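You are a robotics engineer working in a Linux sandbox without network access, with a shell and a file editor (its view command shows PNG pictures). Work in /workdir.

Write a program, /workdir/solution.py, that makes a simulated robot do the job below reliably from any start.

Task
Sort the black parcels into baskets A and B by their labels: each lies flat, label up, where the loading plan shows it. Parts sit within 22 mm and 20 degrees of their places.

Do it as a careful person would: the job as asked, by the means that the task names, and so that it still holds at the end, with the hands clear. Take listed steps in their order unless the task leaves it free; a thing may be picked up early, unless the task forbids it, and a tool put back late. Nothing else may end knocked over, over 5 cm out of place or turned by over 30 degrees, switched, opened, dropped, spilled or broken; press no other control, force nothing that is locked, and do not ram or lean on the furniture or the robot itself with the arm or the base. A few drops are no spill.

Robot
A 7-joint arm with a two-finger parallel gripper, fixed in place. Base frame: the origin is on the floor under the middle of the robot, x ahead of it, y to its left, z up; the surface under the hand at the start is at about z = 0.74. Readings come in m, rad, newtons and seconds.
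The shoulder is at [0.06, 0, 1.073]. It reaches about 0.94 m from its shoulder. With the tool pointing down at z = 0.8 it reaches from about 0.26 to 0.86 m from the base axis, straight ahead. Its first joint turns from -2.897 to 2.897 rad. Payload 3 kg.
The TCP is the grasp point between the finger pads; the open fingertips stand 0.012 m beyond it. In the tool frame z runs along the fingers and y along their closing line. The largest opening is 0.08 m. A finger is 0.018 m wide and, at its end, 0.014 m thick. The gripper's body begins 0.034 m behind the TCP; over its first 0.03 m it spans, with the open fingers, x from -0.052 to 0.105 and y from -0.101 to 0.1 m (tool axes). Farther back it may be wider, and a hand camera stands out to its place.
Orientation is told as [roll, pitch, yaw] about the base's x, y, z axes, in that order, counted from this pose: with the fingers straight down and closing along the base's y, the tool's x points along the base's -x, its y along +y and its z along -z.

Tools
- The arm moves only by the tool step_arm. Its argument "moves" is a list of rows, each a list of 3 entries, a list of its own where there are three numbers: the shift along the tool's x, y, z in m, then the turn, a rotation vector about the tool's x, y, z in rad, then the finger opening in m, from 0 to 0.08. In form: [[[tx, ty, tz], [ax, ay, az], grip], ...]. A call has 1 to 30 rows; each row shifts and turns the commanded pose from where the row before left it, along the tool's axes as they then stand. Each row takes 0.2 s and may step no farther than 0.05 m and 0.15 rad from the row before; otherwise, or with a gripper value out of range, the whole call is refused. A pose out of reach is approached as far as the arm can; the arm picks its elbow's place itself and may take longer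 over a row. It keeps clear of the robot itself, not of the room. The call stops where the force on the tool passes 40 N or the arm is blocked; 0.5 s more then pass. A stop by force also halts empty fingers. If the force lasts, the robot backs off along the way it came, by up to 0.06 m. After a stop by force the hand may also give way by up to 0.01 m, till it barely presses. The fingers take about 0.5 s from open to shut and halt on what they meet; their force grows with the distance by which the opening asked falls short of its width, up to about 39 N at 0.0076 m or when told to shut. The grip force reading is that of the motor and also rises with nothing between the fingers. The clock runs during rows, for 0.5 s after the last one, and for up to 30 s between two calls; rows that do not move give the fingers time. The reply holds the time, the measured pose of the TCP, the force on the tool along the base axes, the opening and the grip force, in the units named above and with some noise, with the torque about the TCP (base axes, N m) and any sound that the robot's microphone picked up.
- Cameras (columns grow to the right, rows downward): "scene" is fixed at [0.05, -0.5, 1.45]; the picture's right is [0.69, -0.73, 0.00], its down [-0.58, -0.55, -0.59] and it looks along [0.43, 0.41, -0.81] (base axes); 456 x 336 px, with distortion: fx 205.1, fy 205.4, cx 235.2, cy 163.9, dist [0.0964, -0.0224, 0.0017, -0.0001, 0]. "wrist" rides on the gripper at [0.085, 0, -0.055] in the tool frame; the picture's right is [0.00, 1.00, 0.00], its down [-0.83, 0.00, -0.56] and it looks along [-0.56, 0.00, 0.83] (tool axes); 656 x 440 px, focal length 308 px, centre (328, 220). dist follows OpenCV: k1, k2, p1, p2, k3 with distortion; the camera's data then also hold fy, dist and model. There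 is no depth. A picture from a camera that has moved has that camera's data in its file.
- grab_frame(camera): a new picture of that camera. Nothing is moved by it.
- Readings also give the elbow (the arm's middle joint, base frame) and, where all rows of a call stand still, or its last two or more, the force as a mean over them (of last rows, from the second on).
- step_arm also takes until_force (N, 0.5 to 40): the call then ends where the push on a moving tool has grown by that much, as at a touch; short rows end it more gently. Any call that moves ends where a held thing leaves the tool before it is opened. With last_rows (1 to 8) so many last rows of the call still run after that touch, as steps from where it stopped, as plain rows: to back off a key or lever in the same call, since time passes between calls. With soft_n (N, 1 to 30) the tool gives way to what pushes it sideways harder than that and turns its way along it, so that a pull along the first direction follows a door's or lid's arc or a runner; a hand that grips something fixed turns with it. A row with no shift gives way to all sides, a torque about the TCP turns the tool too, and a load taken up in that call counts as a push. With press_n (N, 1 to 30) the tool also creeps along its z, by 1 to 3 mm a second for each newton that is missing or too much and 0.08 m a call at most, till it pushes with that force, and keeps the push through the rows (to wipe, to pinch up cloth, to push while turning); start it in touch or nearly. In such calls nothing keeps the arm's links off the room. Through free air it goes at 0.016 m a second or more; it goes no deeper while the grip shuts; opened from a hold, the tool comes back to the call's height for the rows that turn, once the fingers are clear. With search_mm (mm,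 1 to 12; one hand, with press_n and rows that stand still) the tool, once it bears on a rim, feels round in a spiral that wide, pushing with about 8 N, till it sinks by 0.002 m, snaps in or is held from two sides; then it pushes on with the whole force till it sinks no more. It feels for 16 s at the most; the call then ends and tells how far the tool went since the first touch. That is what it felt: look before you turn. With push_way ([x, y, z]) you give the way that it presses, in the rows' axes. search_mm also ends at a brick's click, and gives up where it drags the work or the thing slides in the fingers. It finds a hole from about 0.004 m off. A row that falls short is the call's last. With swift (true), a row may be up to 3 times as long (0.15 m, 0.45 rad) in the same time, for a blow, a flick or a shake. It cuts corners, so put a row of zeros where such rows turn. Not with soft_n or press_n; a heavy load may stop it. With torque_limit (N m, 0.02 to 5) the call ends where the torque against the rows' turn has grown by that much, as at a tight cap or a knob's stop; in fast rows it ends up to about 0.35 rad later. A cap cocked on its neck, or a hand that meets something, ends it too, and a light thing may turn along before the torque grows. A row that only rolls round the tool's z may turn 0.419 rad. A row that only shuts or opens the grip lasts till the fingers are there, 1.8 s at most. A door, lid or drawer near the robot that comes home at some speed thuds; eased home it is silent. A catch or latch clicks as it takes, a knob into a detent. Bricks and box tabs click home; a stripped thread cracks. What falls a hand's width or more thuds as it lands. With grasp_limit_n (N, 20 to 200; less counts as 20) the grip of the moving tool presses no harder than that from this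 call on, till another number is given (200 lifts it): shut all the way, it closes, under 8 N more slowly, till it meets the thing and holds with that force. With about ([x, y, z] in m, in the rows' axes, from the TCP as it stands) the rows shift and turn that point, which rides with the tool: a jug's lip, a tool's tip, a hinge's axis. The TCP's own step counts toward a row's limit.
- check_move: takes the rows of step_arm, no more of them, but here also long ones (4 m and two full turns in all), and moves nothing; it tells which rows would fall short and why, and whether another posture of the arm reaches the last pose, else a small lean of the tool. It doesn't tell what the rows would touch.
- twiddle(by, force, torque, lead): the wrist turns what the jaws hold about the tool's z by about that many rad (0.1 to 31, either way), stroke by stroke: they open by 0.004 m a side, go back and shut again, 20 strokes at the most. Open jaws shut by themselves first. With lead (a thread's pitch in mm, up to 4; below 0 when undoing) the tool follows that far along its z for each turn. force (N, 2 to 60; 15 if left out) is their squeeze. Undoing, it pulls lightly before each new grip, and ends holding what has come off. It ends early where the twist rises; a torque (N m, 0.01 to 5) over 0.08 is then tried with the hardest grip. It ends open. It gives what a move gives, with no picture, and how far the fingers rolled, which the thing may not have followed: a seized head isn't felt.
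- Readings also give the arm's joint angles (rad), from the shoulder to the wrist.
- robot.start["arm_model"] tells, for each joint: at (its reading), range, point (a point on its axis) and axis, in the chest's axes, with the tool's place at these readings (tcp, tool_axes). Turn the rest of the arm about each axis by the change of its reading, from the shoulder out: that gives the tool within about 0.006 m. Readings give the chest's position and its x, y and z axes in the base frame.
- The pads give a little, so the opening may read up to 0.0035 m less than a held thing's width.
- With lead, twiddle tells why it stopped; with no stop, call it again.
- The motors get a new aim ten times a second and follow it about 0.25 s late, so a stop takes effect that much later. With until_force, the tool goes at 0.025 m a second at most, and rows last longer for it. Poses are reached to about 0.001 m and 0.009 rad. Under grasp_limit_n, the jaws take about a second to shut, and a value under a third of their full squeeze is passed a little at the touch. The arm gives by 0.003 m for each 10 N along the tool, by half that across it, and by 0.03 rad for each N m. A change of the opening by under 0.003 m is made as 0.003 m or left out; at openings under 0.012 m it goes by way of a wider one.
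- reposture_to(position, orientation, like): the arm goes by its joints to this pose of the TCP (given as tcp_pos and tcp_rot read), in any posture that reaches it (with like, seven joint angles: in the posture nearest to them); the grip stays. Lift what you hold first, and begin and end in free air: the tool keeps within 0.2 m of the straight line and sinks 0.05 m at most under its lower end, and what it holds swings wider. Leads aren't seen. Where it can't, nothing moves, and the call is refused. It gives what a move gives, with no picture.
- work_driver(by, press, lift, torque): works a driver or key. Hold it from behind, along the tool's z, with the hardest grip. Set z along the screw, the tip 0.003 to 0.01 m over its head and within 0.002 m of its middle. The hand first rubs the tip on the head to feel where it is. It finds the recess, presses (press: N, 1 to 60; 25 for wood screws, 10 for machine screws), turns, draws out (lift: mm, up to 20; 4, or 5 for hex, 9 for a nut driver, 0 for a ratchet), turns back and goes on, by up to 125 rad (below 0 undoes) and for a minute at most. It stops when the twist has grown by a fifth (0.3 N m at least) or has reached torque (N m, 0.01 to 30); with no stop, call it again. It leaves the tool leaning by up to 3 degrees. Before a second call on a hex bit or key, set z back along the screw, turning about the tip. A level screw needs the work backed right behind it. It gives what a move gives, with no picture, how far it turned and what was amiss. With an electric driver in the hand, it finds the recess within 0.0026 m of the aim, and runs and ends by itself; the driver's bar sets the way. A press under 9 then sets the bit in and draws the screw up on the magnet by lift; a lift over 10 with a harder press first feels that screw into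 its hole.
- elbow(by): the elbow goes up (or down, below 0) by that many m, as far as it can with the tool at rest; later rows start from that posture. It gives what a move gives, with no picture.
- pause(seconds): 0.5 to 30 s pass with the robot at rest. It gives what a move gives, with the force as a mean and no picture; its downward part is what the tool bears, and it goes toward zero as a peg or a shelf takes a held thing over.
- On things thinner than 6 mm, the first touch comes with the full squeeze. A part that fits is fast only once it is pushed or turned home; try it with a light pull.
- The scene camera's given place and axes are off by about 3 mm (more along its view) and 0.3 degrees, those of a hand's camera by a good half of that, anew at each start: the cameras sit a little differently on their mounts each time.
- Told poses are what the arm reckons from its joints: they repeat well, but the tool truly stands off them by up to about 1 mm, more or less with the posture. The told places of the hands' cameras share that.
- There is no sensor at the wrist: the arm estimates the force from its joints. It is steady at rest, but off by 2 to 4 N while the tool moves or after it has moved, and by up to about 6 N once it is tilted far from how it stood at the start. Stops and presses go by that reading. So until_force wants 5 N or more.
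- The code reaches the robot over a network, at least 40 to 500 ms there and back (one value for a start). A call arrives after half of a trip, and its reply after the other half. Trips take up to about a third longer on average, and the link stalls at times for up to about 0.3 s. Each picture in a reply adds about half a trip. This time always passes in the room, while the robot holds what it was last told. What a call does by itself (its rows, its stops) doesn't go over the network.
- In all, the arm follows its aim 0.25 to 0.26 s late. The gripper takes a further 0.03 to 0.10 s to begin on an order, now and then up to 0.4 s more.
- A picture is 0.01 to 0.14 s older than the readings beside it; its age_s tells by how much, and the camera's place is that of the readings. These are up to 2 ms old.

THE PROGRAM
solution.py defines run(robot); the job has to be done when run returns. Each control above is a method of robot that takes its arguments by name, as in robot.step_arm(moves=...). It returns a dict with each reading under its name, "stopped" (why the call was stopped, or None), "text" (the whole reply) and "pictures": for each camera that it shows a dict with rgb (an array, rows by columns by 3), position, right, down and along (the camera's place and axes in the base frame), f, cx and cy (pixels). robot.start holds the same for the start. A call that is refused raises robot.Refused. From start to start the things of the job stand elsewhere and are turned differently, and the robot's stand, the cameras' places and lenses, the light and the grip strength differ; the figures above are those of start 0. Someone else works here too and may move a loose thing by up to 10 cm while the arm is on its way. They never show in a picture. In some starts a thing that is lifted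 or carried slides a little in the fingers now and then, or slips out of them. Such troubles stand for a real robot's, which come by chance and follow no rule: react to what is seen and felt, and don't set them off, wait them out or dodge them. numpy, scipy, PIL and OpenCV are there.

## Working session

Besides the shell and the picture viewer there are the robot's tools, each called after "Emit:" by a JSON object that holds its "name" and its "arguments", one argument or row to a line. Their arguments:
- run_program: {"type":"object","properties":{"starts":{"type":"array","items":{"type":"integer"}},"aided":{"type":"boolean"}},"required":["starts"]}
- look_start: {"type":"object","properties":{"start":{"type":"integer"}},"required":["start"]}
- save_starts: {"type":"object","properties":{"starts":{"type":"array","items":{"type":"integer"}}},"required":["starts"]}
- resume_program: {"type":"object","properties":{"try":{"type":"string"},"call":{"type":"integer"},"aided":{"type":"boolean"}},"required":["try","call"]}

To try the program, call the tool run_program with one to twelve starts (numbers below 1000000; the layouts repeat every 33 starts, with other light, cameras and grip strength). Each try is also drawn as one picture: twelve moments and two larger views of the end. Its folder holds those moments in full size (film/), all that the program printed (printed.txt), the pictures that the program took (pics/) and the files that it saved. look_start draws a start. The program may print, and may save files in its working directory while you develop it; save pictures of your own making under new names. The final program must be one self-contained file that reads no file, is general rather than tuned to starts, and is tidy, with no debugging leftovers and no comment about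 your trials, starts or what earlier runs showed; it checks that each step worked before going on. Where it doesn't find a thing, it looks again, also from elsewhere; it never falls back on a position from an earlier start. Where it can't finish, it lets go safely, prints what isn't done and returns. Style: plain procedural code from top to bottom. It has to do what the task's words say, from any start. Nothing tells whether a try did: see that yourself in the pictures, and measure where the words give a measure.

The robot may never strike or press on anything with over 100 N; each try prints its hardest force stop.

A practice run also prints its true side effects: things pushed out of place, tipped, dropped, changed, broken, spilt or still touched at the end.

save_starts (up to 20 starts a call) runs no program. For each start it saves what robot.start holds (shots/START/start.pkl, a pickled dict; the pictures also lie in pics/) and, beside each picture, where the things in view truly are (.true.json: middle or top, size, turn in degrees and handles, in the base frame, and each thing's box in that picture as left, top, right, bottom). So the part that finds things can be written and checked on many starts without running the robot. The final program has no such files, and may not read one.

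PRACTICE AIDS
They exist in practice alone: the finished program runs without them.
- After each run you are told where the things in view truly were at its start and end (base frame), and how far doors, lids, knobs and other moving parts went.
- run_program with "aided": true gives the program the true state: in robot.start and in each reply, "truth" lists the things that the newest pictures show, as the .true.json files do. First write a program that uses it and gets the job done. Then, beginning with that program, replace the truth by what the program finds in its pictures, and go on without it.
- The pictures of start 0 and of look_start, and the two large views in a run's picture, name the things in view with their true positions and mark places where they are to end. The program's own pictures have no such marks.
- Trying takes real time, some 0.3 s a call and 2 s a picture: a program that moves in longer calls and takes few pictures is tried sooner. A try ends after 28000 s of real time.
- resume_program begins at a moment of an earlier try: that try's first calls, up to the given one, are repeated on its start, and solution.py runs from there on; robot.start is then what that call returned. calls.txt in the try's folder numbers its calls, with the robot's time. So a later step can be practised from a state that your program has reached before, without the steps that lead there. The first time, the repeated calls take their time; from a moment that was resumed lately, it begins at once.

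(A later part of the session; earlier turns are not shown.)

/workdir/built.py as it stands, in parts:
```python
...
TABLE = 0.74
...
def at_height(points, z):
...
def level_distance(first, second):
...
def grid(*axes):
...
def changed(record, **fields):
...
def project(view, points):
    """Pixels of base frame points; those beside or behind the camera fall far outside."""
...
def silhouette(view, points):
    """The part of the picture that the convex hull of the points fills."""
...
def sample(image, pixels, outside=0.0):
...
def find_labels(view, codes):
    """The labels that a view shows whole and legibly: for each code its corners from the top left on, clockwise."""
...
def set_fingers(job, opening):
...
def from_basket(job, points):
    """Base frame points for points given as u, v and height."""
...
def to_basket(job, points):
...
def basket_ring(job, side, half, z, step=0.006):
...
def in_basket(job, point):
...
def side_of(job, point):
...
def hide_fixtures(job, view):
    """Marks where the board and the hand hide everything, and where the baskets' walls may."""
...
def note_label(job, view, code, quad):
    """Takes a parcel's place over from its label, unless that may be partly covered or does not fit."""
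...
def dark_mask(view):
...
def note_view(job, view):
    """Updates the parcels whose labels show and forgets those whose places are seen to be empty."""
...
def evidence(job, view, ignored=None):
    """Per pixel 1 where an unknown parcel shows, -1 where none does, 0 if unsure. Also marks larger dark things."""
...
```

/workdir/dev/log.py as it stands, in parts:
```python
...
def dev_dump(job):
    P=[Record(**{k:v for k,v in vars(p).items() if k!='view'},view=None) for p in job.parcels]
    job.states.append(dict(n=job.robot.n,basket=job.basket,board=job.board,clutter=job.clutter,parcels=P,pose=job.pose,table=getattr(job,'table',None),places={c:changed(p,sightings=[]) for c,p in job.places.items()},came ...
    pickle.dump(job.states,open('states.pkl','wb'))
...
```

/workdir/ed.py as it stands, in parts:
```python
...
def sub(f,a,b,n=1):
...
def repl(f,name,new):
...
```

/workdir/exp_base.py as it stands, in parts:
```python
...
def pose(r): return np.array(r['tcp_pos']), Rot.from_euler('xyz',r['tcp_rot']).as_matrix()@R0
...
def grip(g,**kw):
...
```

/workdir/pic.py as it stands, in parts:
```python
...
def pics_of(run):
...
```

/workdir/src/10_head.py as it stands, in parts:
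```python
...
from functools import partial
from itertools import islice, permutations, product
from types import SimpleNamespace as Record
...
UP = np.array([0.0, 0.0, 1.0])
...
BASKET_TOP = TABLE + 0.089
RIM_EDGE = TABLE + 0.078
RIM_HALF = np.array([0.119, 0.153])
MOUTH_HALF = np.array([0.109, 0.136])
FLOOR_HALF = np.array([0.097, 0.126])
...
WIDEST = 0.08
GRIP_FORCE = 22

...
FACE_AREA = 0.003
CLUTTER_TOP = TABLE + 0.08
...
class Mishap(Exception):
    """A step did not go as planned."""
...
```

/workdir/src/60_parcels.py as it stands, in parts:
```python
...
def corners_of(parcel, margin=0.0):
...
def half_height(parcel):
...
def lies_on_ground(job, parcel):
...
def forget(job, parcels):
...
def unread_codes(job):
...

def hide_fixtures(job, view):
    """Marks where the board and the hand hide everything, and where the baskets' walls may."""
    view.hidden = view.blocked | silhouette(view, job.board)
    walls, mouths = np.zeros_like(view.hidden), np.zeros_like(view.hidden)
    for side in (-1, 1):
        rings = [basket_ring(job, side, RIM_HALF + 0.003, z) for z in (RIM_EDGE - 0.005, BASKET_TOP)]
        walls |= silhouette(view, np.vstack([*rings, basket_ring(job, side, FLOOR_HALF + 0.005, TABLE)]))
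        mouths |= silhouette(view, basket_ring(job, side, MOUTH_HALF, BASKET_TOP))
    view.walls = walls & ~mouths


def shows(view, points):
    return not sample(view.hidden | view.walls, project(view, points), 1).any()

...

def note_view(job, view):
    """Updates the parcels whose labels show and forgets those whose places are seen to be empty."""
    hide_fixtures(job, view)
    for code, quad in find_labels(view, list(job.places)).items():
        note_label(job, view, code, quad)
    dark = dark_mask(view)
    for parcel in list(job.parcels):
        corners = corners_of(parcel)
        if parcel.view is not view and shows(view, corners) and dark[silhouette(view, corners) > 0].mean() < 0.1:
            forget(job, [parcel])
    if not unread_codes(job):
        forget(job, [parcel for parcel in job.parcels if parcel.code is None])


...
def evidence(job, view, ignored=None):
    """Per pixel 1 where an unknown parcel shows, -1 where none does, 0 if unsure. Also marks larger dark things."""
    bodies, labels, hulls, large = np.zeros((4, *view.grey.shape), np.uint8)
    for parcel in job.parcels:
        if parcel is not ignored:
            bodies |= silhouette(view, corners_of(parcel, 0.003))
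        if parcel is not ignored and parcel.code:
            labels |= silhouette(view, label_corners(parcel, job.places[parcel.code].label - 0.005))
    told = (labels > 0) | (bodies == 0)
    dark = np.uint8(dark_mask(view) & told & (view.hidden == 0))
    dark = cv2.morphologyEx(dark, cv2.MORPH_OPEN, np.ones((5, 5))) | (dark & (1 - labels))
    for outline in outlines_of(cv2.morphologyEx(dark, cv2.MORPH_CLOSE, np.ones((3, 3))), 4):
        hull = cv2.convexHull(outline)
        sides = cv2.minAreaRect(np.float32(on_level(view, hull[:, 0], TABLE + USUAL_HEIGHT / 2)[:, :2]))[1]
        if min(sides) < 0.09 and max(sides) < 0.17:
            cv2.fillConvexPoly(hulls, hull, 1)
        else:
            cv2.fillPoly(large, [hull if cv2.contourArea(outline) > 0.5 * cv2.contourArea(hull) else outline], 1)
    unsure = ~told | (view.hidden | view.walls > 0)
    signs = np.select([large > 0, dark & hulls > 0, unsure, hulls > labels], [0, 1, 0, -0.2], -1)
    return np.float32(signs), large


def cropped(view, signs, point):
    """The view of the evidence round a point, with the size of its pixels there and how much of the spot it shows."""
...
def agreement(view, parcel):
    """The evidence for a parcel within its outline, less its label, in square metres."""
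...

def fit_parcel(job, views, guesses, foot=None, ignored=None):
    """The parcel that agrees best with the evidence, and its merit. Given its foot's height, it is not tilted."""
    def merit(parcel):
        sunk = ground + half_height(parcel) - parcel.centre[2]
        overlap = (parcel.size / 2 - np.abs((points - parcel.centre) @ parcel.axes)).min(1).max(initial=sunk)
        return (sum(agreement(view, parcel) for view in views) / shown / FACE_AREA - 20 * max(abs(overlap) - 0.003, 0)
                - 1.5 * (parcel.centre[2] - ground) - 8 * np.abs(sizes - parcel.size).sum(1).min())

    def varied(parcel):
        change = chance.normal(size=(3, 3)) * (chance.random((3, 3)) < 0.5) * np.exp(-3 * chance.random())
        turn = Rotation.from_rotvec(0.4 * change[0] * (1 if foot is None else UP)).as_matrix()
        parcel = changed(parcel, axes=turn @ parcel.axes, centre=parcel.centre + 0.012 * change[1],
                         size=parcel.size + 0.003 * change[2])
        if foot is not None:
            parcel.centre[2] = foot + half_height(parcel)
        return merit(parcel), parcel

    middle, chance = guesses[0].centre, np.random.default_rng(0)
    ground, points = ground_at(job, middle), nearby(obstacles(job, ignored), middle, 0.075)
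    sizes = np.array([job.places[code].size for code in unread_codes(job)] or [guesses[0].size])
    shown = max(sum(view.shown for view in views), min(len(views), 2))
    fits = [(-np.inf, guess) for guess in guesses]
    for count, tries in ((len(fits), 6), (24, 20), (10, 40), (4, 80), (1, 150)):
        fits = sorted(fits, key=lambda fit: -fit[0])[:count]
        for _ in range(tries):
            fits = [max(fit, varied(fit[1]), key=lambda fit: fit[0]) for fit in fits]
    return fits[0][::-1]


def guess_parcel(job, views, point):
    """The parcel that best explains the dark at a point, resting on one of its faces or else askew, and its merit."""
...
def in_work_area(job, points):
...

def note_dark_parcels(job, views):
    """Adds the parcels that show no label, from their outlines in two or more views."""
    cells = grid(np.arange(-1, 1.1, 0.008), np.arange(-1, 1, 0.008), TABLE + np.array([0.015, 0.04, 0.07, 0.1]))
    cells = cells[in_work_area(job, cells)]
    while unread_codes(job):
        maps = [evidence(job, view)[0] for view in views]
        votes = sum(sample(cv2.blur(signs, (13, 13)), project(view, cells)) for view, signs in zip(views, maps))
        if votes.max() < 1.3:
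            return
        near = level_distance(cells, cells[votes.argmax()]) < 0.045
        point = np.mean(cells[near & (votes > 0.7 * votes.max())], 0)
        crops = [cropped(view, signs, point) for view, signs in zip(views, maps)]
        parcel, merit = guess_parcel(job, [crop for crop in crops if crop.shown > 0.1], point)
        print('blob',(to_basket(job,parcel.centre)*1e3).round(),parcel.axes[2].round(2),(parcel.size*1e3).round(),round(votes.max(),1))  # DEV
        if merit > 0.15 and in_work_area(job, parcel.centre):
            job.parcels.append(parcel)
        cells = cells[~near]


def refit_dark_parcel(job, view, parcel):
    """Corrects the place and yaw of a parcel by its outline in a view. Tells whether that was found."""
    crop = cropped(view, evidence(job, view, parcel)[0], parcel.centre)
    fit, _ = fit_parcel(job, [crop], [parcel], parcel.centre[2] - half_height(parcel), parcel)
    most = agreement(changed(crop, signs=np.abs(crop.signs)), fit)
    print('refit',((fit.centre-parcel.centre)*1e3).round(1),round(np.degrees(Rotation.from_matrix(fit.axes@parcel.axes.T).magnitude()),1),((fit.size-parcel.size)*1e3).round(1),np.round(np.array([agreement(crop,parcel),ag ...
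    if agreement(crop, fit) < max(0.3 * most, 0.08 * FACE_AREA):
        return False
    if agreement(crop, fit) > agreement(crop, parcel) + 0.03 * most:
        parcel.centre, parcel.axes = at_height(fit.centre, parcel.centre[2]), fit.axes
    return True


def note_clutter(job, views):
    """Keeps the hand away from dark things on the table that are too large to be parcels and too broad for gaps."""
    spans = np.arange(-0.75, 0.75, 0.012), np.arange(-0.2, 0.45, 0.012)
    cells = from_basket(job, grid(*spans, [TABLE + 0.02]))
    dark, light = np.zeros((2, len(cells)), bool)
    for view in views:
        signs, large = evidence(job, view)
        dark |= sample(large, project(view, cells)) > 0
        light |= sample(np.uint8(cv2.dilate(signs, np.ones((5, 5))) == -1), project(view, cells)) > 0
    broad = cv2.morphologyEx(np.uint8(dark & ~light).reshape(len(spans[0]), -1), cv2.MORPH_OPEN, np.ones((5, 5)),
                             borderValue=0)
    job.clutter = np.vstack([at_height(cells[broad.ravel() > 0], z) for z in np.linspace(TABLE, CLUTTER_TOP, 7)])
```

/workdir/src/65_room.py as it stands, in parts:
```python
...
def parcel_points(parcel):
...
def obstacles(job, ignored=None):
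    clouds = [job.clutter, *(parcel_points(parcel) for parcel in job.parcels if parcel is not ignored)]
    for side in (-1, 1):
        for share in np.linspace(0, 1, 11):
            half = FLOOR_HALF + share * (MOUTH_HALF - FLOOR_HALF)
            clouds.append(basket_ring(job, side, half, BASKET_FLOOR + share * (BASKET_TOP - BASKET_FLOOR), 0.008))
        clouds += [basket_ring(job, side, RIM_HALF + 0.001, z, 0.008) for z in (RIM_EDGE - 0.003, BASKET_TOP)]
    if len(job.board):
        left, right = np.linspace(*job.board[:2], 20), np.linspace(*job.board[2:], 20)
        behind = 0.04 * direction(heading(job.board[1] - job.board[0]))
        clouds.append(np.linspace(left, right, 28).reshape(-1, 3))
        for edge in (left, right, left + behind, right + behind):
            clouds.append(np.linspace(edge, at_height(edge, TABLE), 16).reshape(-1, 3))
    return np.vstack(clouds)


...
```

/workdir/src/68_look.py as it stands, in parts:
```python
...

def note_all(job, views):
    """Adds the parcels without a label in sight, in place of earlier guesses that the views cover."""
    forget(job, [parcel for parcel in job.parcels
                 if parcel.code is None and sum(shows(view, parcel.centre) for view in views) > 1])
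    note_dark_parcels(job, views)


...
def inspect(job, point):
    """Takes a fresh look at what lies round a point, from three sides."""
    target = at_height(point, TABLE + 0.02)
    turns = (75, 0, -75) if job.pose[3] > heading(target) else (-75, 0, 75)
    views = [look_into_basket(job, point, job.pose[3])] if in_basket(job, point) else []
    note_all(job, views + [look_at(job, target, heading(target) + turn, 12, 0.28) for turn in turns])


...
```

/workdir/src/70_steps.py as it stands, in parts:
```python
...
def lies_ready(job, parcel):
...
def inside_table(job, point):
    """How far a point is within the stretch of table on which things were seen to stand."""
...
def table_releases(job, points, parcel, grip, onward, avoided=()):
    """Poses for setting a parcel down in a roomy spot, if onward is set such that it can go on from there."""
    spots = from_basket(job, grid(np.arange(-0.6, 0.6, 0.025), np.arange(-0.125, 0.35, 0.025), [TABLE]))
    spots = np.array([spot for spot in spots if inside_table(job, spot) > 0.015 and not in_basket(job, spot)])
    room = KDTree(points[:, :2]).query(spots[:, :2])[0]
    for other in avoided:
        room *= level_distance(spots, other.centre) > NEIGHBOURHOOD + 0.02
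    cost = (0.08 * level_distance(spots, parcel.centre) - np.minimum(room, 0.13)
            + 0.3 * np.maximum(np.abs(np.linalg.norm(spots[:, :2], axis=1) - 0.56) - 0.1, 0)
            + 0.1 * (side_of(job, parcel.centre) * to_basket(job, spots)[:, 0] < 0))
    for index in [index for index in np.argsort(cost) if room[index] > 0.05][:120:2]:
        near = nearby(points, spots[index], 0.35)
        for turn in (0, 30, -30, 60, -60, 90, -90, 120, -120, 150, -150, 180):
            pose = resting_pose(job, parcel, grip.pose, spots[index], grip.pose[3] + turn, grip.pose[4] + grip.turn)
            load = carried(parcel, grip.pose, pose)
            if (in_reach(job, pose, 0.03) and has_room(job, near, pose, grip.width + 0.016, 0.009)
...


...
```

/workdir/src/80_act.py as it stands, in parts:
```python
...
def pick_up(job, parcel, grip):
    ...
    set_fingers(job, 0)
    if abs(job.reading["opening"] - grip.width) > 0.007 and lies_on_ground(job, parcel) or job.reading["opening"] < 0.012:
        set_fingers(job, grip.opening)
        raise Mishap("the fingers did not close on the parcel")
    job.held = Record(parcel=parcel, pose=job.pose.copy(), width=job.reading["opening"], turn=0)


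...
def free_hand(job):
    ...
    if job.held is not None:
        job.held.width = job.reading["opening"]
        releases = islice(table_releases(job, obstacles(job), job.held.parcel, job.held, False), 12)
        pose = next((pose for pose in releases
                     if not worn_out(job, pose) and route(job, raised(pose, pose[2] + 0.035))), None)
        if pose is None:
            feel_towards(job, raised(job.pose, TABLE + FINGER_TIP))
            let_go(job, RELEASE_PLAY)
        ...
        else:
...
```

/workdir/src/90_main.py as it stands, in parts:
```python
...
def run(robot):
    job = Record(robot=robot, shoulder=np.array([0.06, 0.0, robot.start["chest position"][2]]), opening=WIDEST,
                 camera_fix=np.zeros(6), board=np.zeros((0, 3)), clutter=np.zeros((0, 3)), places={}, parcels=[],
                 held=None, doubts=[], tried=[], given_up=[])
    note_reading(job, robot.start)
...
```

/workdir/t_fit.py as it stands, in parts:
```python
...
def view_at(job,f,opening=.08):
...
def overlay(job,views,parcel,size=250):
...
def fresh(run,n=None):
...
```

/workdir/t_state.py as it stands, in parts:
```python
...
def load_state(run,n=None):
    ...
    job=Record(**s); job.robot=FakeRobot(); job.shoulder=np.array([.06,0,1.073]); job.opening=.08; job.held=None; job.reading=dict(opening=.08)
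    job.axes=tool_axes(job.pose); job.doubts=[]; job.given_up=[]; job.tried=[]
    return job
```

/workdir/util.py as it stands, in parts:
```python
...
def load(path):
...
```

View /workdir/v/a.png

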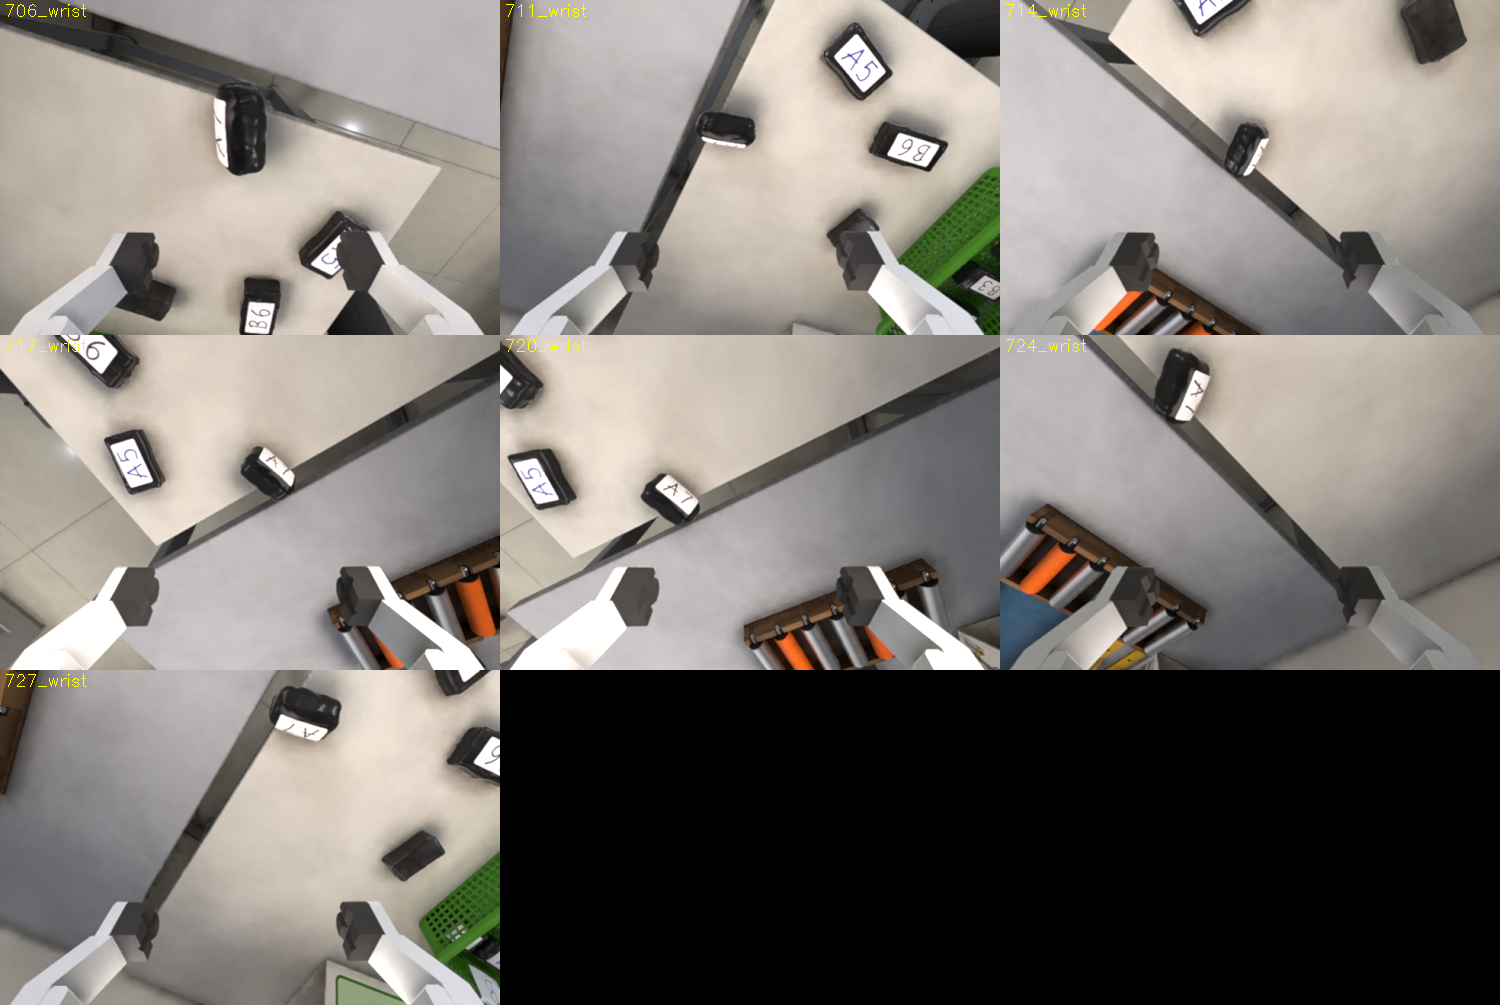

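```bash
cd /workdir && cat > t_a4.py <<'E'
from t_fit import *
run='015_start1'; S=pickle.load(open(f'runs/{run}/states.pkl','rb'))
for s in S:
    if s['n'] in (44,355,980,1192,1221,1243,1354,3185): p=s['places']['A4']; print(s['n'],p.label,p.size,len(p.measures),[ (to_basket(Record(**s),q.centre)*1e3).round() for q in s['parcels'] if q.code=='A4'])
print(p.measures*[1e3,1e3,1e3,1])
job=load_state(run,3185); P=pics_of(run); F=[f for c,f in P.items() if 3185<c<3200]; ims=[]
real=built.fit_label
def fl(*a):
    r=real(*a); print('   fit',(to_basket(job,r[0])*1e3).round(),r[1][2].round(2),round(r[2],1)); return r
built.fit_label=fl
for f in F:
    v=view_at(job,f); hide_fixtures(job,v); L=find_labels(v,list(job.places)); print(f,list(L)); ims.append(v.rgb)
    if 'A4' in L: note_label(job,v,'A4',L['A4'])
cv2.imwrite('v/a.png',np.vstack([np.hstack(ims[:2]),np.hstack(ims[2:4])])[...,::-1])
E
OMP_NUM_THREADS=1 python3 t_a4.py
```

```text
44 [0.0553 0.028 ] [0.0856 0.0395 0.027 ] 3 [array([-465.,  167.,  753.])]
355 [0.0553 0.0277] [0.0856 0.0395 0.027 ] 10 [array([-465.,  167.,  753.])]
980 [0.0551 0.0273] [0.0856 0.0395 0.027 ] 118 [array([-464.,  169.,  753.])]
1192 [0.0551 0.0274] [0.0856 0.0395 0.027 ] 150 [array([-465.,  167.,  753.])]
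1221 [0.0551 0.0273] [0.0856 0.0395 0.027 ] 160 [array([-375.,   24.,  753.])]
1243 [0.0551 0.0273] [0.0856 0.0395 0.027 ] 164 [array([-74.,  25., 756.])]
1354 [0.0551 0.0273] [0.0856 0.0395 0.027 ] 177 []
3185 [0.0551 0.0276] [0.0856 0.0395 0.027 ] 528 []
[[55.1216 27.9891 26.0354  0.0915]
 [55.2928 27.7943 25.8124  0.3103]
 [55.6977 28.0766 23.5746  0.2979]
 ...
 [54.7646 27.511  28.2912  0.4892]
 [54.9154 27.5027 27.7663  1.1311]
 [54.9019 27.6583 27.4104  0.5067]]
runs/015_start1/pics/3272_wrist.png ['A1', 'A2', 'A4', 'A6', 'B5']
   fit [-75.  27. 772.] [-0.02  0.01  1.  ] 0.5
runs/015_start1/pics/3275_wrist.png ['A1', 'A4', 'A6', 'A2', 'B4', 'B1', 'B2']
   fit [-75.  27. 770.] [0.02 0.02 1.  ] 0.1
runs/015_start1/pics/3278_wrist.png ['B5', 'A6', 'B3', 'A4', 'B1', 'A1', 'A2']
   fit [-75.  27. 769.] [ 0.   -0.01  1.  ] 0.2
runs/015_start1/pics/3281_wrist.png ['A4', 'A2', 'A6', 'A1']
   fit [-74.  26. 768.] [-0.02  0.    1.  ] 0.4
```

View /workdir/v/a.png

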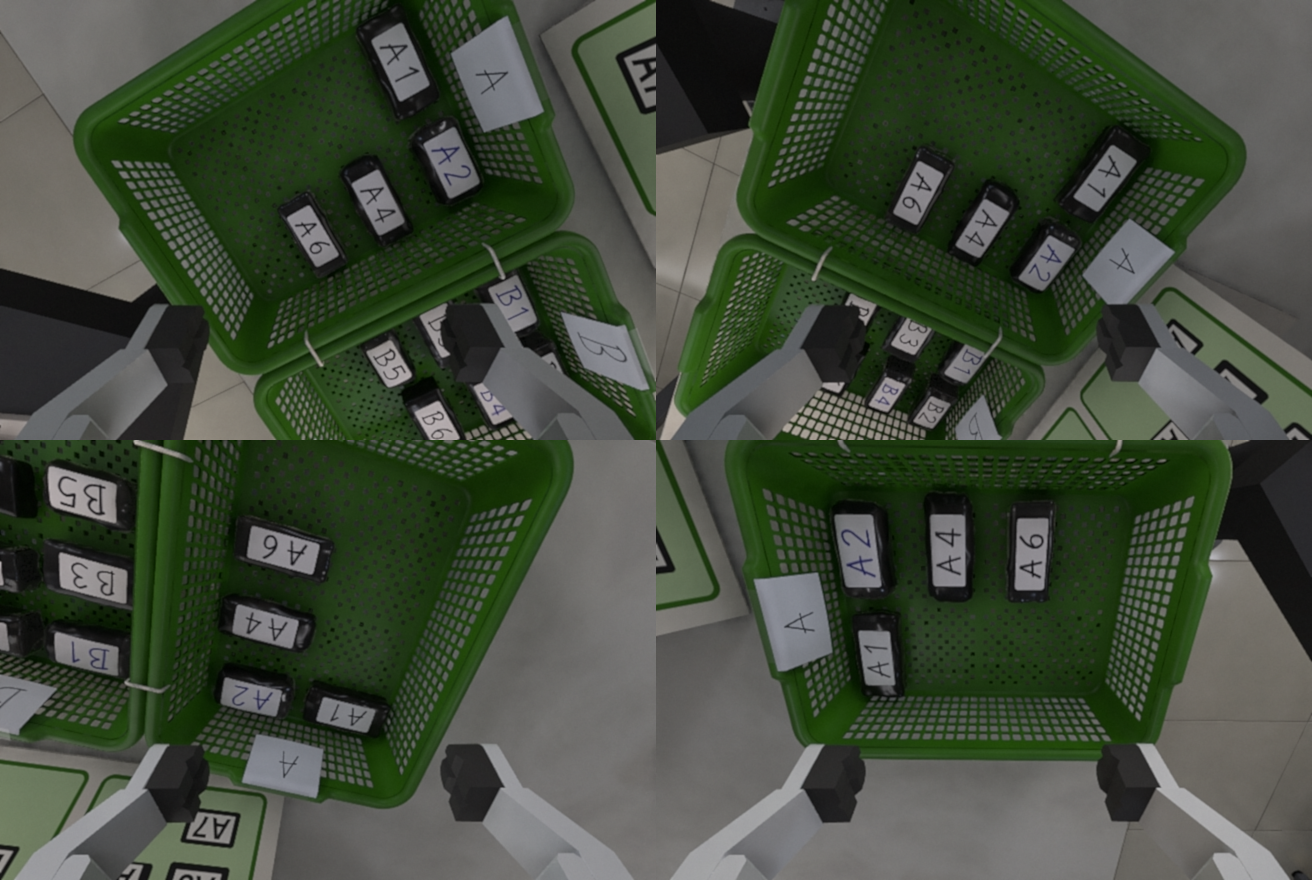

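```bash
cd /workdir && cat > t_a4.py <<'E'
from t_fit import *
run='015_start1'; job=load_state(run,3185); P=pics_of(run); F=[f for c,f in P.items() if 3185<c<3214]; ims=[]
for f in F:
    v=view_at(job,f); note_view(job,v); L=find_labels(v,list(job.places)); print(f,list(L),[(p.code,(to_basket(job,p.centre)*1e3).round().tolist()) for p in job.parcels if p.code in('A4','B4')]); im=v.rgb.copy()
    for c,q in L.items(): cv2.polylines(im,[np.int32(q)],True,(255,0,0)); cv2.putText(im,c,tuple(np.int32(q[0])),0,.5,(255,255,0))
    ims.append(im)
ims=ims[4:]
cv2.imwrite('v/a.png',np.vstack([np.hstack(ims[:2]),np.hstack(ims[2:4])])[...,::-1])
E
OMP_NUM_THREADS=1 python3 t_a4.py
```

```text
runs/015_start1/pics/3272_wrist.png ['A1', 'A2', 'A4', 'A6', 'B5'] [('B4', [170.0, 38.0, 757.0]), ('A4', [-74.0, 27.0, 757.0])]
runs/015_start1/pics/3275_wrist.png ['A1', 'A4', 'A6', 'A2', 'B4', 'B1', 'B2'] [('A4', [-74.0, 27.0, 757.0]), ('B4', [171.0, 39.0, 757.0])]
runs/015_start1/pics/3278_wrist.png ['B5', 'A6', 'B3', 'A4', 'B1', 'A1', 'A2'] [('B4', [171.0, 39.0, 757.0]), ('A4', [-75.0, 27.0, 757.0])]
runs/015_start1/pics/3281_wrist.png ['A4', 'A2', 'A6', 'A1'] [('B4', [171.0, 39.0, 757.0]), ('A4', [-74.0, 26.0, 757.0])]
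runs/015_start1/pics/3284_wrist.png ['B6', 'B2', 'B4', 'B3', 'B1', 'B5', 'A4', 'A6'] [('A4', [-74.0, 26.0, 757.0]), ('B4', [171.0, 37.0, 757.0])]
runs/015_start1/pics/3287_wrist.png ['B6', 'B4', 'B2', 'B3', 'B5', 'B1', 'A4', 'A1', 'A2'] [('B4', [170.0, 37.0, 757.0])]
runs/015_start1/pics/3290_wrist.png ['A6', 'B6', 'B5', 'A4', 'B3', 'A2', 'B4', 'B1', 'B2'] [('B4', [170.0, 38.0, 757.0])]
runs/015_start1/pics/3293_wrist.png ['B3', 'B1', 'B5', 'B6', 'B4', 'B2', 'A3'] [('B4', [171.0, 38.0, 757.0])]
```

View /workdir/v/a.png

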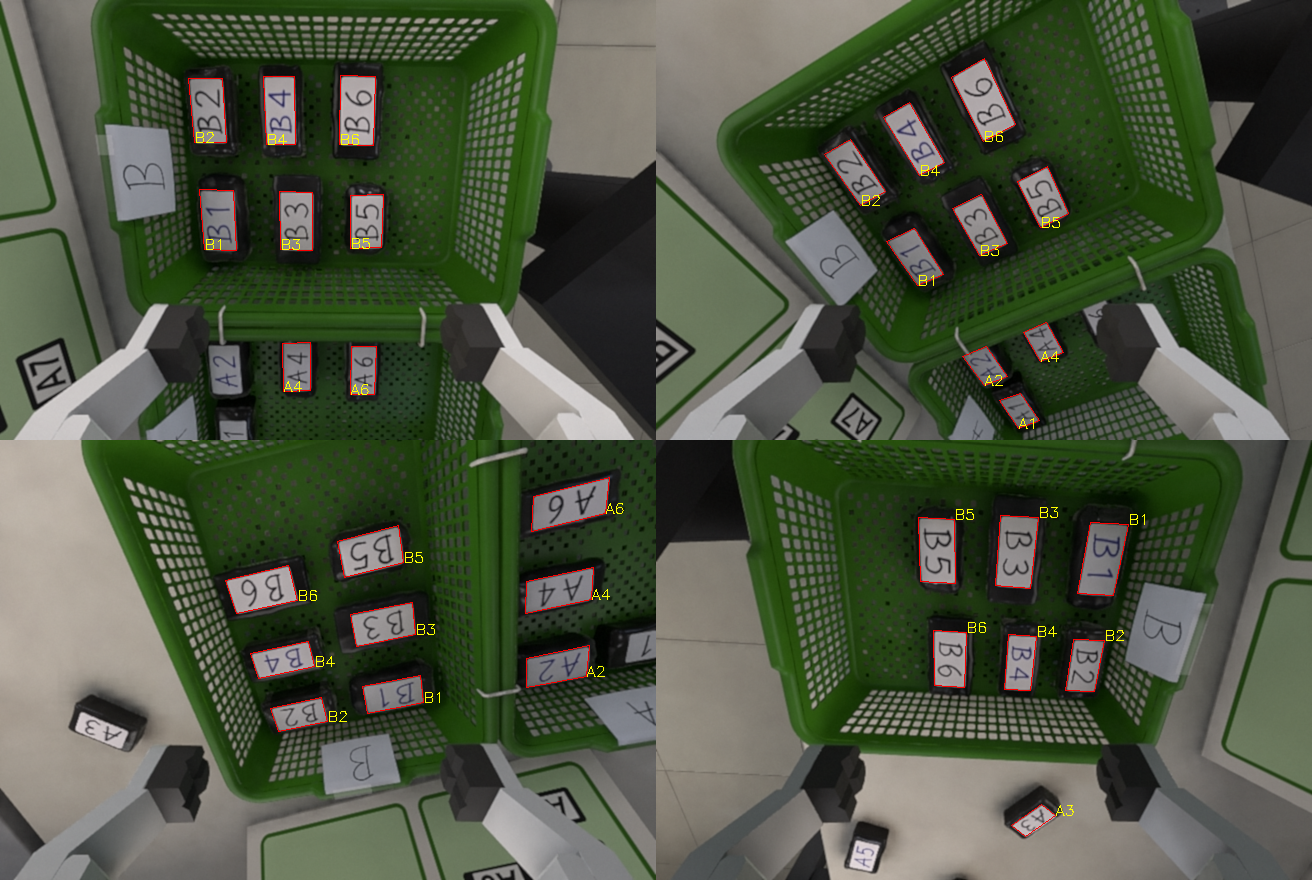

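```bash
cd /workdir && cat > t_gap.py <<'E'
from t_fit import *
def one(run):
    cv2.setNumThreads(1)
    S=pickle.load(open(f'runs/{run}/states.pkl','rb')); job=fresh(run,S[0]['n']); F=[f for c,f in pics_of(run).items() if c<=S[0]['n']][-8:]
    V=[view_at(job,f) for f in F]
    us,vs=np.arange(-0.75,0.75,0.004),np.arange(-0.19,0.4,0.004); cells=from_basket(job,grid(us,vs,[TABLE])); dark=np.zeros(len(cells),bool); br=[]
    for v in V:
        hide_fixtures(job,v); sg,large=evidence(job,v); px=project(v,cells)
        dark|=sample(np.uint8(dark_mask(v)&((sg==1)|(large>0))),px)>0
    D=dark.reshape(len(us),-1); prof=D.mean(1)
    print(run,' '.join(f'{u*1e3:.0f}:{p:.2f}' for u,p in zip(us,prof) if u>.52 and u<.62 and p>.15),'left max',prof[us<0].max().round(2),'beyond',prof[us>.62].max().round(2))
    return np.pad(np.uint8(D.T[::-1]*255),2,constant_values=128)
with mp.Pool(2) as p: R=p.map(one,sys.argv[1:],1)
cv2.imwrite('v/a.png',np.vstack([np.hstack(R[k:k+4]) for k in range(0,len(R),4)]))
E
OMP_NUM_THREADS=1 python3 t_gap.py 012_start0 012_start5 012_start10 011_start2 011_start3 015_start1 015_start4 015_start6 015_start7 012_start1 012_start4 012_start7
```

```text
012_start0 566:0.72 570:0.73 574:0.74 578:0.78 582:1.00 586:1.00 590:0.99 left max 0.3 beyond 0.0
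011_start2 566:0.69 570:0.69 574:0.69 578:0.69 582:0.78 586:0.73 590:0.64 left max 0.27 beyond 0.0
015_start1 566:0.76 570:0.76 574:0.75 578:0.76 582:0.78 586:0.96 590:0.90 left max 0.26 beyond 0.0
015_start6 566:0.72 570:0.72 574:0.71 578:0.70 582:0.76 586:0.82 590:0.73 left max 0.27 beyond 0.0
012_start1 566:0.75 570:0.76 574:0.76 578:0.76 582:0.78 586:0.93 590:0.86 left max 0.26 beyond 0.0
012_start7 566:0.63 570:0.64 574:0.65 578:0.65 582:0.96 586:0.97 590:0.86 left max 0.26 beyond 0.0
012_start5 566:0.66 570:0.68 574:0.69 578:0.70 582:1.00 586:1.00 590:1.00 594:0.68 left max 0.28 beyond 0.0
012_start10 566:0.73 570:0.72 574:0.72 578:0.72 582:0.77 586:1.00 590:1.00 left max 0.28 beyond 0.0
011_start3 566:0.69 570:0.69 574:0.70 578:0.69 582:0.74 586:0.70 590:0.65 left max 0.26 beyond 0.0
015_start4 566:0.60 570:0.60 574:0.58 578:0.59 582:0.62 586:0.68 590:0.59 left max 0.26 beyond 0.0
015_start7 566:0.64 570:0.66 574:0.65 578:0.66 582:0.97 586:0.97 590:0.89 left max 0.26 beyond 0.0
012_start4 566:0.60 570:0.60 574:0.59 578:0.61 582:0.65 586:0.68 590:0.56 left max 0.26 beyond 0.0
```

View /workdir/v/a.png

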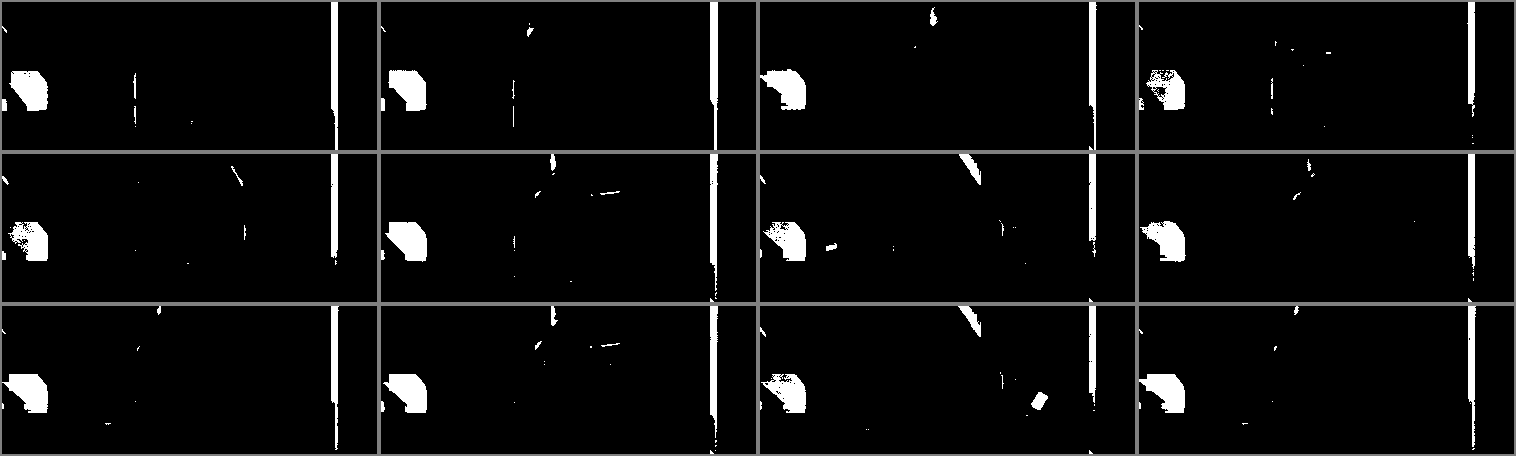

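```bash
cd /workdir && python3 - <<'E'
from ed import *
repl('60_parcels.py','hide_fixtures','''
def hide_fixtures(job, view):
    """Marks where the board and the hand hide everything, where the baskets may, and where the background is dark."""
    view.hidden = view.blocked | silhouette(view, job.board)
    view.walls, view.mouths, view.murky = np.zeros((3, *view.grey.shape), np.uint8)
    for side in (-1, 1):
        rings = [basket_ring(job, side, RIM_HALF + 0.003, z) for z in (RIM_EDGE - 0.005, BASKET_TOP)]
        view.walls |= silhouette(view, np.vstack([*rings, basket_ring(job, side, FLOOR_HALF + 0.005, TABLE)]))
        view.mouths |= silhouette(view, basket_ring(job, side, MOUTH_HALF, BASKET_TOP)) * (2 + side)
    view.walls[view.mouths > 0] = 0
    for cloud in job.clutter + job.gaps:
        view.murky |= cv2.dilate(silhouette(view, cloud), np.ones((9, 9)))
''')
repl('60_parcels.py','shows','''
def shows(job, view, parcel):
    """Whether nothing fixed stands between the camera and any part of a parcel."""
    pixels = project(view, corners_of(parcel))
    mouth = (2 + side_of(job, parcel.centre)) * in_basket(job, parcel.centre)
    return not sample(view.hidden | view.walls, pixels, 1).any() and (sample(view.mouths, pixels) == mouth).all()
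''')
repl('60_parcels.py','note_view','''
def note_view(job, view):
    """Updates the parcels whose labels show and forgets those whose places are seen to be empty."""
    hide_fixtures(job, view)
    for code, quad in find_labels(view, list(job.places)).items():
        note_label(job, view, code, quad)
    dark = dark_mask(view)
    forget(job, [parcel for parcel in job.parcels if parcel.view is not view and shows(job, view, parcel)
                 and dark[silhouette(view, corners_of(parcel)) > 0].mean() < 0.1])
    if not unread_codes(job):
        forget(job, [parcel for parcel in job.parcels if parcel.code is None])
''')
sub('60_parcels.py','told = (labels > 0) | (bodies == 0)','told = ((labels > 0) | (bodies == 0)) & (view.murky == 0)')
sub('60_parcels.py','def fit_parcel(','''def support(views, parcel):
    """How the evidence on a parcel is divided, from -1 if all is against it to 1 if none is."""
    benefit = 0.05 * FACE_AREA
    total = sum(agreement(changed(view, signs=np.abs(view.signs)), parcel) for view in views)
    return (sum(agreement(view, parcel) for view in views) + benefit) / (total + benefit)


def fit_parcel(''')
repl('60_parcels.py','refit_dark_parcel','''
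def refit_dark_parcel(job, view, parcel):
    """Corrects the place and yaw of a parcel by its outline in a view. Tells whether it can still be there."""
    crop = cropped(view, evidence(job, view, parcel)[0], parcel.centre)
    fit, _ = fit_parcel(job, [crop], [parcel], parcel.centre[2] - half_height(parcel), parcel)
    print('refit',((fit.centre-parcel.centre)*1e3).round(1),round(np.degrees(Rotation.from_matrix(fit.axes@parcel.axes.T).magnitude()),1),((fit.size-parcel.size)*1e3).round(1),np.round([agreement(crop,parcel)/FACE_AREA,agreement(crop,fit)/FACE_AREA,support([crop],parcel),support([crop],fit)],2))  # DEV
    if agreement(crop, fit) > max(agreement(crop, parcel), 0.1 * FACE_AREA) + 0.025 * FACE_AREA:
        parcel.centre, parcel.axes = at_height(fit.centre, parcel.centre[2]), fit.axes
    return support([crop], parcel) > 0.3
''')
repl('60_parcels.py','note_dark_parcels','''
def note_dark_parcels(job, views):
    """Checks the parcels that show no label and adds further ones, from their outlines in two or more views."""
    for parcel in [parcel for parcel in job.parcels if parcel.code is None]:
        if support([cropped(view, evidence(job, view, parcel)[0], parcel.centre) for view in views], parcel) < 0.3:
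            forget(job, [parcel])
    cells = grid(np.arange(-1, 1.1, 0.008), np.arange(-1, 1, 0.008), TABLE + np.array([0.015, 0.04, 0.07, 0.1]))
    cells = cells[in_work_area(job, cells)]
    while unread_codes(job):
        maps = [evidence(job, view)[0] for view in views]
        votes = sum(sample(cv2.blur(signs, (13, 13)), project(view, cells)) for view, signs in zip(views, maps))
        votes -= 0.3 * sum(level_distance(cells, spot) < 0.04 for spot in job.letdowns)
        if votes.max() < 1.3:
            return
        near = level_distance(cells, cells[votes.argmax()]) < 0.045
        point = np.mean(cells[near & (votes > 0.7 * votes.max())], 0)
        crops = [cropped(view, signs, point) for view, signs in zip(views, maps)]
        parcel, merit = guess_parcel(job, [crop for crop in crops if crop.shown > 0.1], point)
        print('blob',(to_basket(job,parcel.centre)*1e3).round(),parcel.axes[2].round(2),(parcel.size*1e3).round(),round(votes.max(),1),round(support(crops,parcel),2))  # DEV
        if merit > 0.15 and support(crops, parcel) > 0.3 and in_work_area(job, parcel.centre):
            job.parcels.append(parcel)
        cells = cells[~near]
''')
repl('60_parcels.py','note_clutter','''
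def note_background(job, views):
    """Finds what is dark but too large for a parcel: things that stand on the table, and gaps along its ends."""
    across, along = np.arange(-0.75, 0.75, 0.006), np.arange(-0.2, 0.42, 0.012)
    cells = from_basket(job, grid(across, along, [TABLE])).reshape(len(across), len(along), 3)
    lines, dark, light = np.zeros((3, len(across), len(along)), bool)
    for view in views:
        signs, large = evidence(job, view)
        lines |= sample(large | (signs == 1), project(view, cells)) > 0
        dark |= sample(large, project(view, cells + 0.02 * UP)) > 0
        light |= sample(np.uint8(cv2.dilate(signs, np.ones((5, 5))) == -1), project(view, cells + 0.02 * UP)) > 0
    gap = np.convolve(lines.mean(1) > 0.45, np.ones(3), "same") > 0
    job.gaps = [cells[gap & (side * across > 0)].reshape(-1, 3) for side in (-1, 1)]
    broad = cv2.morphologyEx(np.uint8(dark & ~light)[::2], cv2.MORPH_OPEN, np.ones((5, 5)), borderValue=0)
    count, parts = cv2.connectedComponents(broad)
    job.clutter = [np.vstack([at_height(cells[::2][parts == part], z) for z in np.linspace(TABLE, CLUTTER_TOP, 7)])
                   for part in range(1, count)]
    for view in views:
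        hide_fixtures(job, view)
''')
sub('65_room.py','clouds = [job.clutter, *(parcel_points(parcel) for parcel in job.parcels if parcel is not ignored)]','clouds = job.clutter + [parcel_points(parcel) for parcel in job.parcels if parcel is not ignored]')
repl('68_look.py','note_all','')
sub('68_look.py','''    note_all(job, views)
    note_clutter(job, views)''','''    note_background(job, views)
    note_dark_parcels(job, views)''')
sub('68_look.py','note_all(job, views +','note_dark_parcels(job, views +')
sub('80_act.py','''        forget(job, [parcel])
        raise Mishap("a parcel is not where it was")''','''        forget(job, [parcel])
        job.letdowns.append(before.centre)
        raise Mishap("a parcel is not where it was")''')
sub('80_act.py','''    if abs(job.reading["opening"] - grip.width) > 0.007 and lies_on_ground(job, parcel) or job.reading["opening"] < 0.012:
        set_fingers(job, grip.opening)
        raise Mishap("the fingers did not close on the parcel")
    job.held = Record(parcel=parcel, pose=job.pose.copy(), width=job.reading["opening"], turn=0)''','''    width = job.reading["opening"]
    if width < EMPTY_GRIP or (lies_ready(job, parcel) and abs(width - grip.width) > 0.007):
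        job.letdowns.append(parcel.centre)
        set_fingers(job, grip.opening)
        raise Mishap("the fingers did not close on the parcel")
    job.held = Record(parcel=parcel, pose=job.pose.copy(), width=width, turn=0)''')
sub('80_act.py','job.reading["opening"] < 0.012','job.reading["opening"] < EMPTY_GRIP')
sub('10_head.py','GRIP_FORCE = 22','EMPTY_GRIP = 0.012\nGRIP_FORCE = 22')
sub('10_head.py','islice, permutations, product','islice, product')
sub('90_main.py','''board=np.zeros((0, 3)), clutter=np.zeros((0, 3)), places={}, parcels=[],
                 held=None, doubts=[], tried=[], given_up=[])''','''board=np.zeros((0, 3)), clutter=[], gaps=[], places={}, parcels=[],
                 held=None, doubts=[], letdowns=[], tried=[], given_up=[])''')
sub('70_steps.py','''    spots = np.array([spot for spot in spots if inside_table(job, spot) > 0.015 and not in_basket(job, spot)])
''','''    spots = np.array([spot for spot in spots if inside_table(job, spot) > 0.015 and not in_basket(job, spot)])
    inset = np.array([inside_table(job, spot) for spot in spots])
''')
sub('70_steps.py','- np.minimum(room, 0.13)\n','- np.minimum(room, 0.13) - 0.6 * np.minimum(inset, 0.11)\n')
sub('/workdir/dev/log.py','clutter=job.clutter,','clutter=job.clutter,gaps=job.gaps,')
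sub('/workdir/t_state.py','job.tried=[]','job.tried=[]; job.letdowns=[]; job.gaps=s.get("gaps",[])\n    if not isinstance(job.clutter,list): job.clutter=[job.clutter]')
E
cat > t_insp.py <<'E'
# replays the survey (for the background) and then given groups of pictures through the dark parcel search
from t_fit import *
def with_background(run,n):
    S=pickle.load(open(f'runs/{run}/states.pkl','rb')); job=fresh(run,S[0]['n']); job.clutter=[]; job.gaps=[]; job.parcels=[]
    V=[view_at(job,f) for f in [f for c,f in pics_of(run).items() if c<=S[0]['n']][-8:]]
    for v in V: note_view(job,v)
    note_background(job,V)
    if n is None: note_dark_parcels(job,V); return job
    j=fresh(run,n); j.clutter,j.gaps=job.clutter,job.gaps; return j
def one(a):
    run,n,lo,hi=a; cv2.setNumThreads(1); out=io.StringIO()
    with contextlib.redirect_stdout(out):
        job=with_background(run,n); print(a); F=[f for c,f in pics_of(run).items() if lo<=c<=hi]
        job.parcels=[p for p in job.parcels if p.code]
        V=[view_at(job,f) for f in F]
        for v in V: note_view(job,v)
        note_dark_parcels(job,V)
        ims=[overlay(job,V[:4],p) for p in job.parcels if not p.code]
    return out.getvalue(),ims
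def surv(run):
    cv2.setNumThreads(1); out=io.StringIO()
    with contextlib.redirect_stdout(out):
        job=with_background(run,None); print(run,len(job.parcels),[len(c) for c in job.clutter],[to_basket(job,g)[[0,-1],0].round(3) for g in job.gaps if len(g)])
    return out.getvalue()
if __name__=='__main__':
    if sys.argv[1]=='s':
        with mp.Pool(2) as p: print(''.join(p.map(surv,sys.argv[2:],1)))
        sys.exit()
    A=[(sys.argv[1],*map(int,x.split(','))) for x in sys.argv[2:]]
    with mp.Pool(2) as p: R=p.map(one,A,1)
    print(''.join(r[0] for r in R)); ims=sum((r[1] for r in R),[]); ims+=[np.zeros_like(ims[0])]*(len(ims)%2)
    cv2.imwrite('v/a.png',cv2.resize(np.vstack([np.hstack(ims[k:k+2]) for k in range(0,len(ims),2)]),None,fx=.75,fy=.75,interpolation=cv2.INTER_AREA)[...,::-1])
E
export OMP_NUM_THREADS=1; python3 t_insp.py s 012_start0 012_start5 012_start10 011_start2 011_start3 015_start1 015_start4 015_start6 015_start7; python3 -c "
from pic import *
print([c for c in pics_of('015_start1') if 274<c<356])"; python3 t_insp.py 015_start1 649,657,663 649,666,672 264,277,286 264,338,346 264,347,355
```

```text
   merits 0.68 0.65 blob [319.  50. 753.] [ 0.  0. -1.] [65. 35. 26.] 4.0 0.94
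   merits 0.68 0.61 blob [-434.  -31.  753.] [ 0.  0. -1.] [74. 37. 27.] 2.0 0.93
012_start0 13 [609] [array([0.558, 0.594])]
   merits 0.77 0.7 blob [-394.   59.  753.] [ 0.  0. -1.] [74. 37. 26.] 4.0 0.94
   merits 0.69 0.67 blob [296.  15. 753.] [ 0.  0. -1.] [64. 35. 26.] 3.0 0.95
   merits -0.15 -0.02 blob [-148.  248.  776.] [ 0.37  0.74 -0.56] [74. 38. 24.] 2.0 0.38
012_start5 13 [609] [array([0.558, 0.6  ])]
   merits 0.7 0.65 blob [353.  60. 752.] [ 0.  0. -1.] [66. 37. 25.] 4.0 0.92
   merits 0.43 0.36 blob [-421.  -26.  752.] [ 0.  0. -1.] [65. 37. 25.] 2.0 0.73
   merits 0.42 0.4 blob [ 301. -215.  754.] [ 0.  0. -1.] [74. 37. 27.] 1.7 1.0
012_start10 13 [791] [array([0.558, 0.594])]
   merits 0.49 0.45 blob [-461.   21.  754.] [ 0.  0. -1.] [73. 37. 27.] 2.6 0.64
   merits 0.58 0.49 blob [296. -21. 754.] [ 0.  0. -1.] [65. 35. 27.] 2.0 0.88
011_start2 13 [553] [array([0.558, 0.594])]
   merits 0.64 0.63 blob [-430.   24.  753.] [ 0.  0. -1.] [72. 36. 27.] 3.0 0.83
   merits 0.65 0.55 blob [322.   0. 754.] [ 0.  0. -1.] [64. 35. 27.] 2.0 0.96
   merits -0.03 -0.02 blob [-118.  367.  758.] [0. 1. 0.] [64. 35. 27.] 1.6 1.0
011_start3 13 [518] [array([0.558, 0.594])]
   merits 0.66 0.65 blob [320.  47. 752.] [ 0.  0. -1.] [65. 36. 24.] 4.0 0.92
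   merits 0.44 0.41 blob [-448.   39.  754.] [ 0.  0. -1.] [72. 36. 28.] 2.7 0.63
   merits -0.06 0.03 blob [-173.  370.  839.] [ 0.55  0.24 -0.8 ] [65. 37. 23.] 1.5 0.63
   merits 0.09 0.07 blob [561. 401. 759.] [0. 1. 0.] [65. 37. 25.] 1.5 0.61
015_start1 13 [567] [array([0.558, 0.594])]
   merits 0.65 0.64 blob [368.  16. 753.] [ 0.  0. -1.] [64. 37. 26.] 2.3 0.91
   merits 0.24 0.24 blob [-453.  -19.  772.] [-1.  0.  0.] [64. 38. 26.] 2.0 0.75
015_start4 13 [644] [array([0.558, 0.594])]
   merits 0.57 0.52 blob [343.  21. 753.] [ 0.  0. -1.] [65. 37. 25.] 3.5 0.92
   merits 0.42 0.38 blob [-468.  -30.  753.] [ 0.  0. -1.] [73. 36. 26.] 2.0 0.61
   merits 0.01 0.04 blob [562. 381. 758.] [0. 1. 0.] [74. 37. 24.] 1.3 0.42
015_start6 13 [784] [array([0.558, 0.594])]
   merits 0.68 0.66 blob [288.  29. 753.] [ 0.  0. -1.] [65. 35. 26.] 3.0 0.94
   merits 0.56 0.49 blob [-419.   -9.  753.] [ 0.  0. -1.] [74. 37. 27.] 2.0 0.81
015_start7 13 [658] [array([0.558, 0.594])]

[279, 282, 285, 288, 291, 294, 297, 300, 303, 306, 309, 312, 315, 318, 321, 324, 327, 330, 333, 336, 339, 342, 345, 348, 351, 354]
('015_start1', 649, 657, 663)
   merits 0.21 0.16 blob [552.  -9. 759.] [0. 1. 0.] [65. 37. 26.] 3.0 0.91
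   merits 0.51 0.46 blob [322.  44. 753.] [ 0.  0. -1.] [65. 37. 26.] 1.9 0.92
('015_start1', 649, 666, 672)
   merits 0.2 0.15 blob [552. -10. 759.] [0. 1. 0.] [64. 37. 26.] 3.0 0.84
('015_start1', 264, 277, 286)
   merits 0.65 0.55 blob [320.  44. 753.] [ 0.  0. -1.] [65. 36. 26.] 3.0 0.94
   merits 0.13 0.14 blob [548. -19. 759.] [0. 1. 0.] [64. 37. 26.] 3.0 0.66
('015_start1', 264, 338, 346)
   merits 1.04 0.99 blob [-443.   40.  754.] [ 0.  0. -1.] [73. 35. 28.] 2.0 0.93
('015_start1', 264, 347, 355)
   merits 0.43 0.4 blob [-448.   40.  754.] [ 0.  0. -1.] [72. 36. 27.] 2.7 0.63
```

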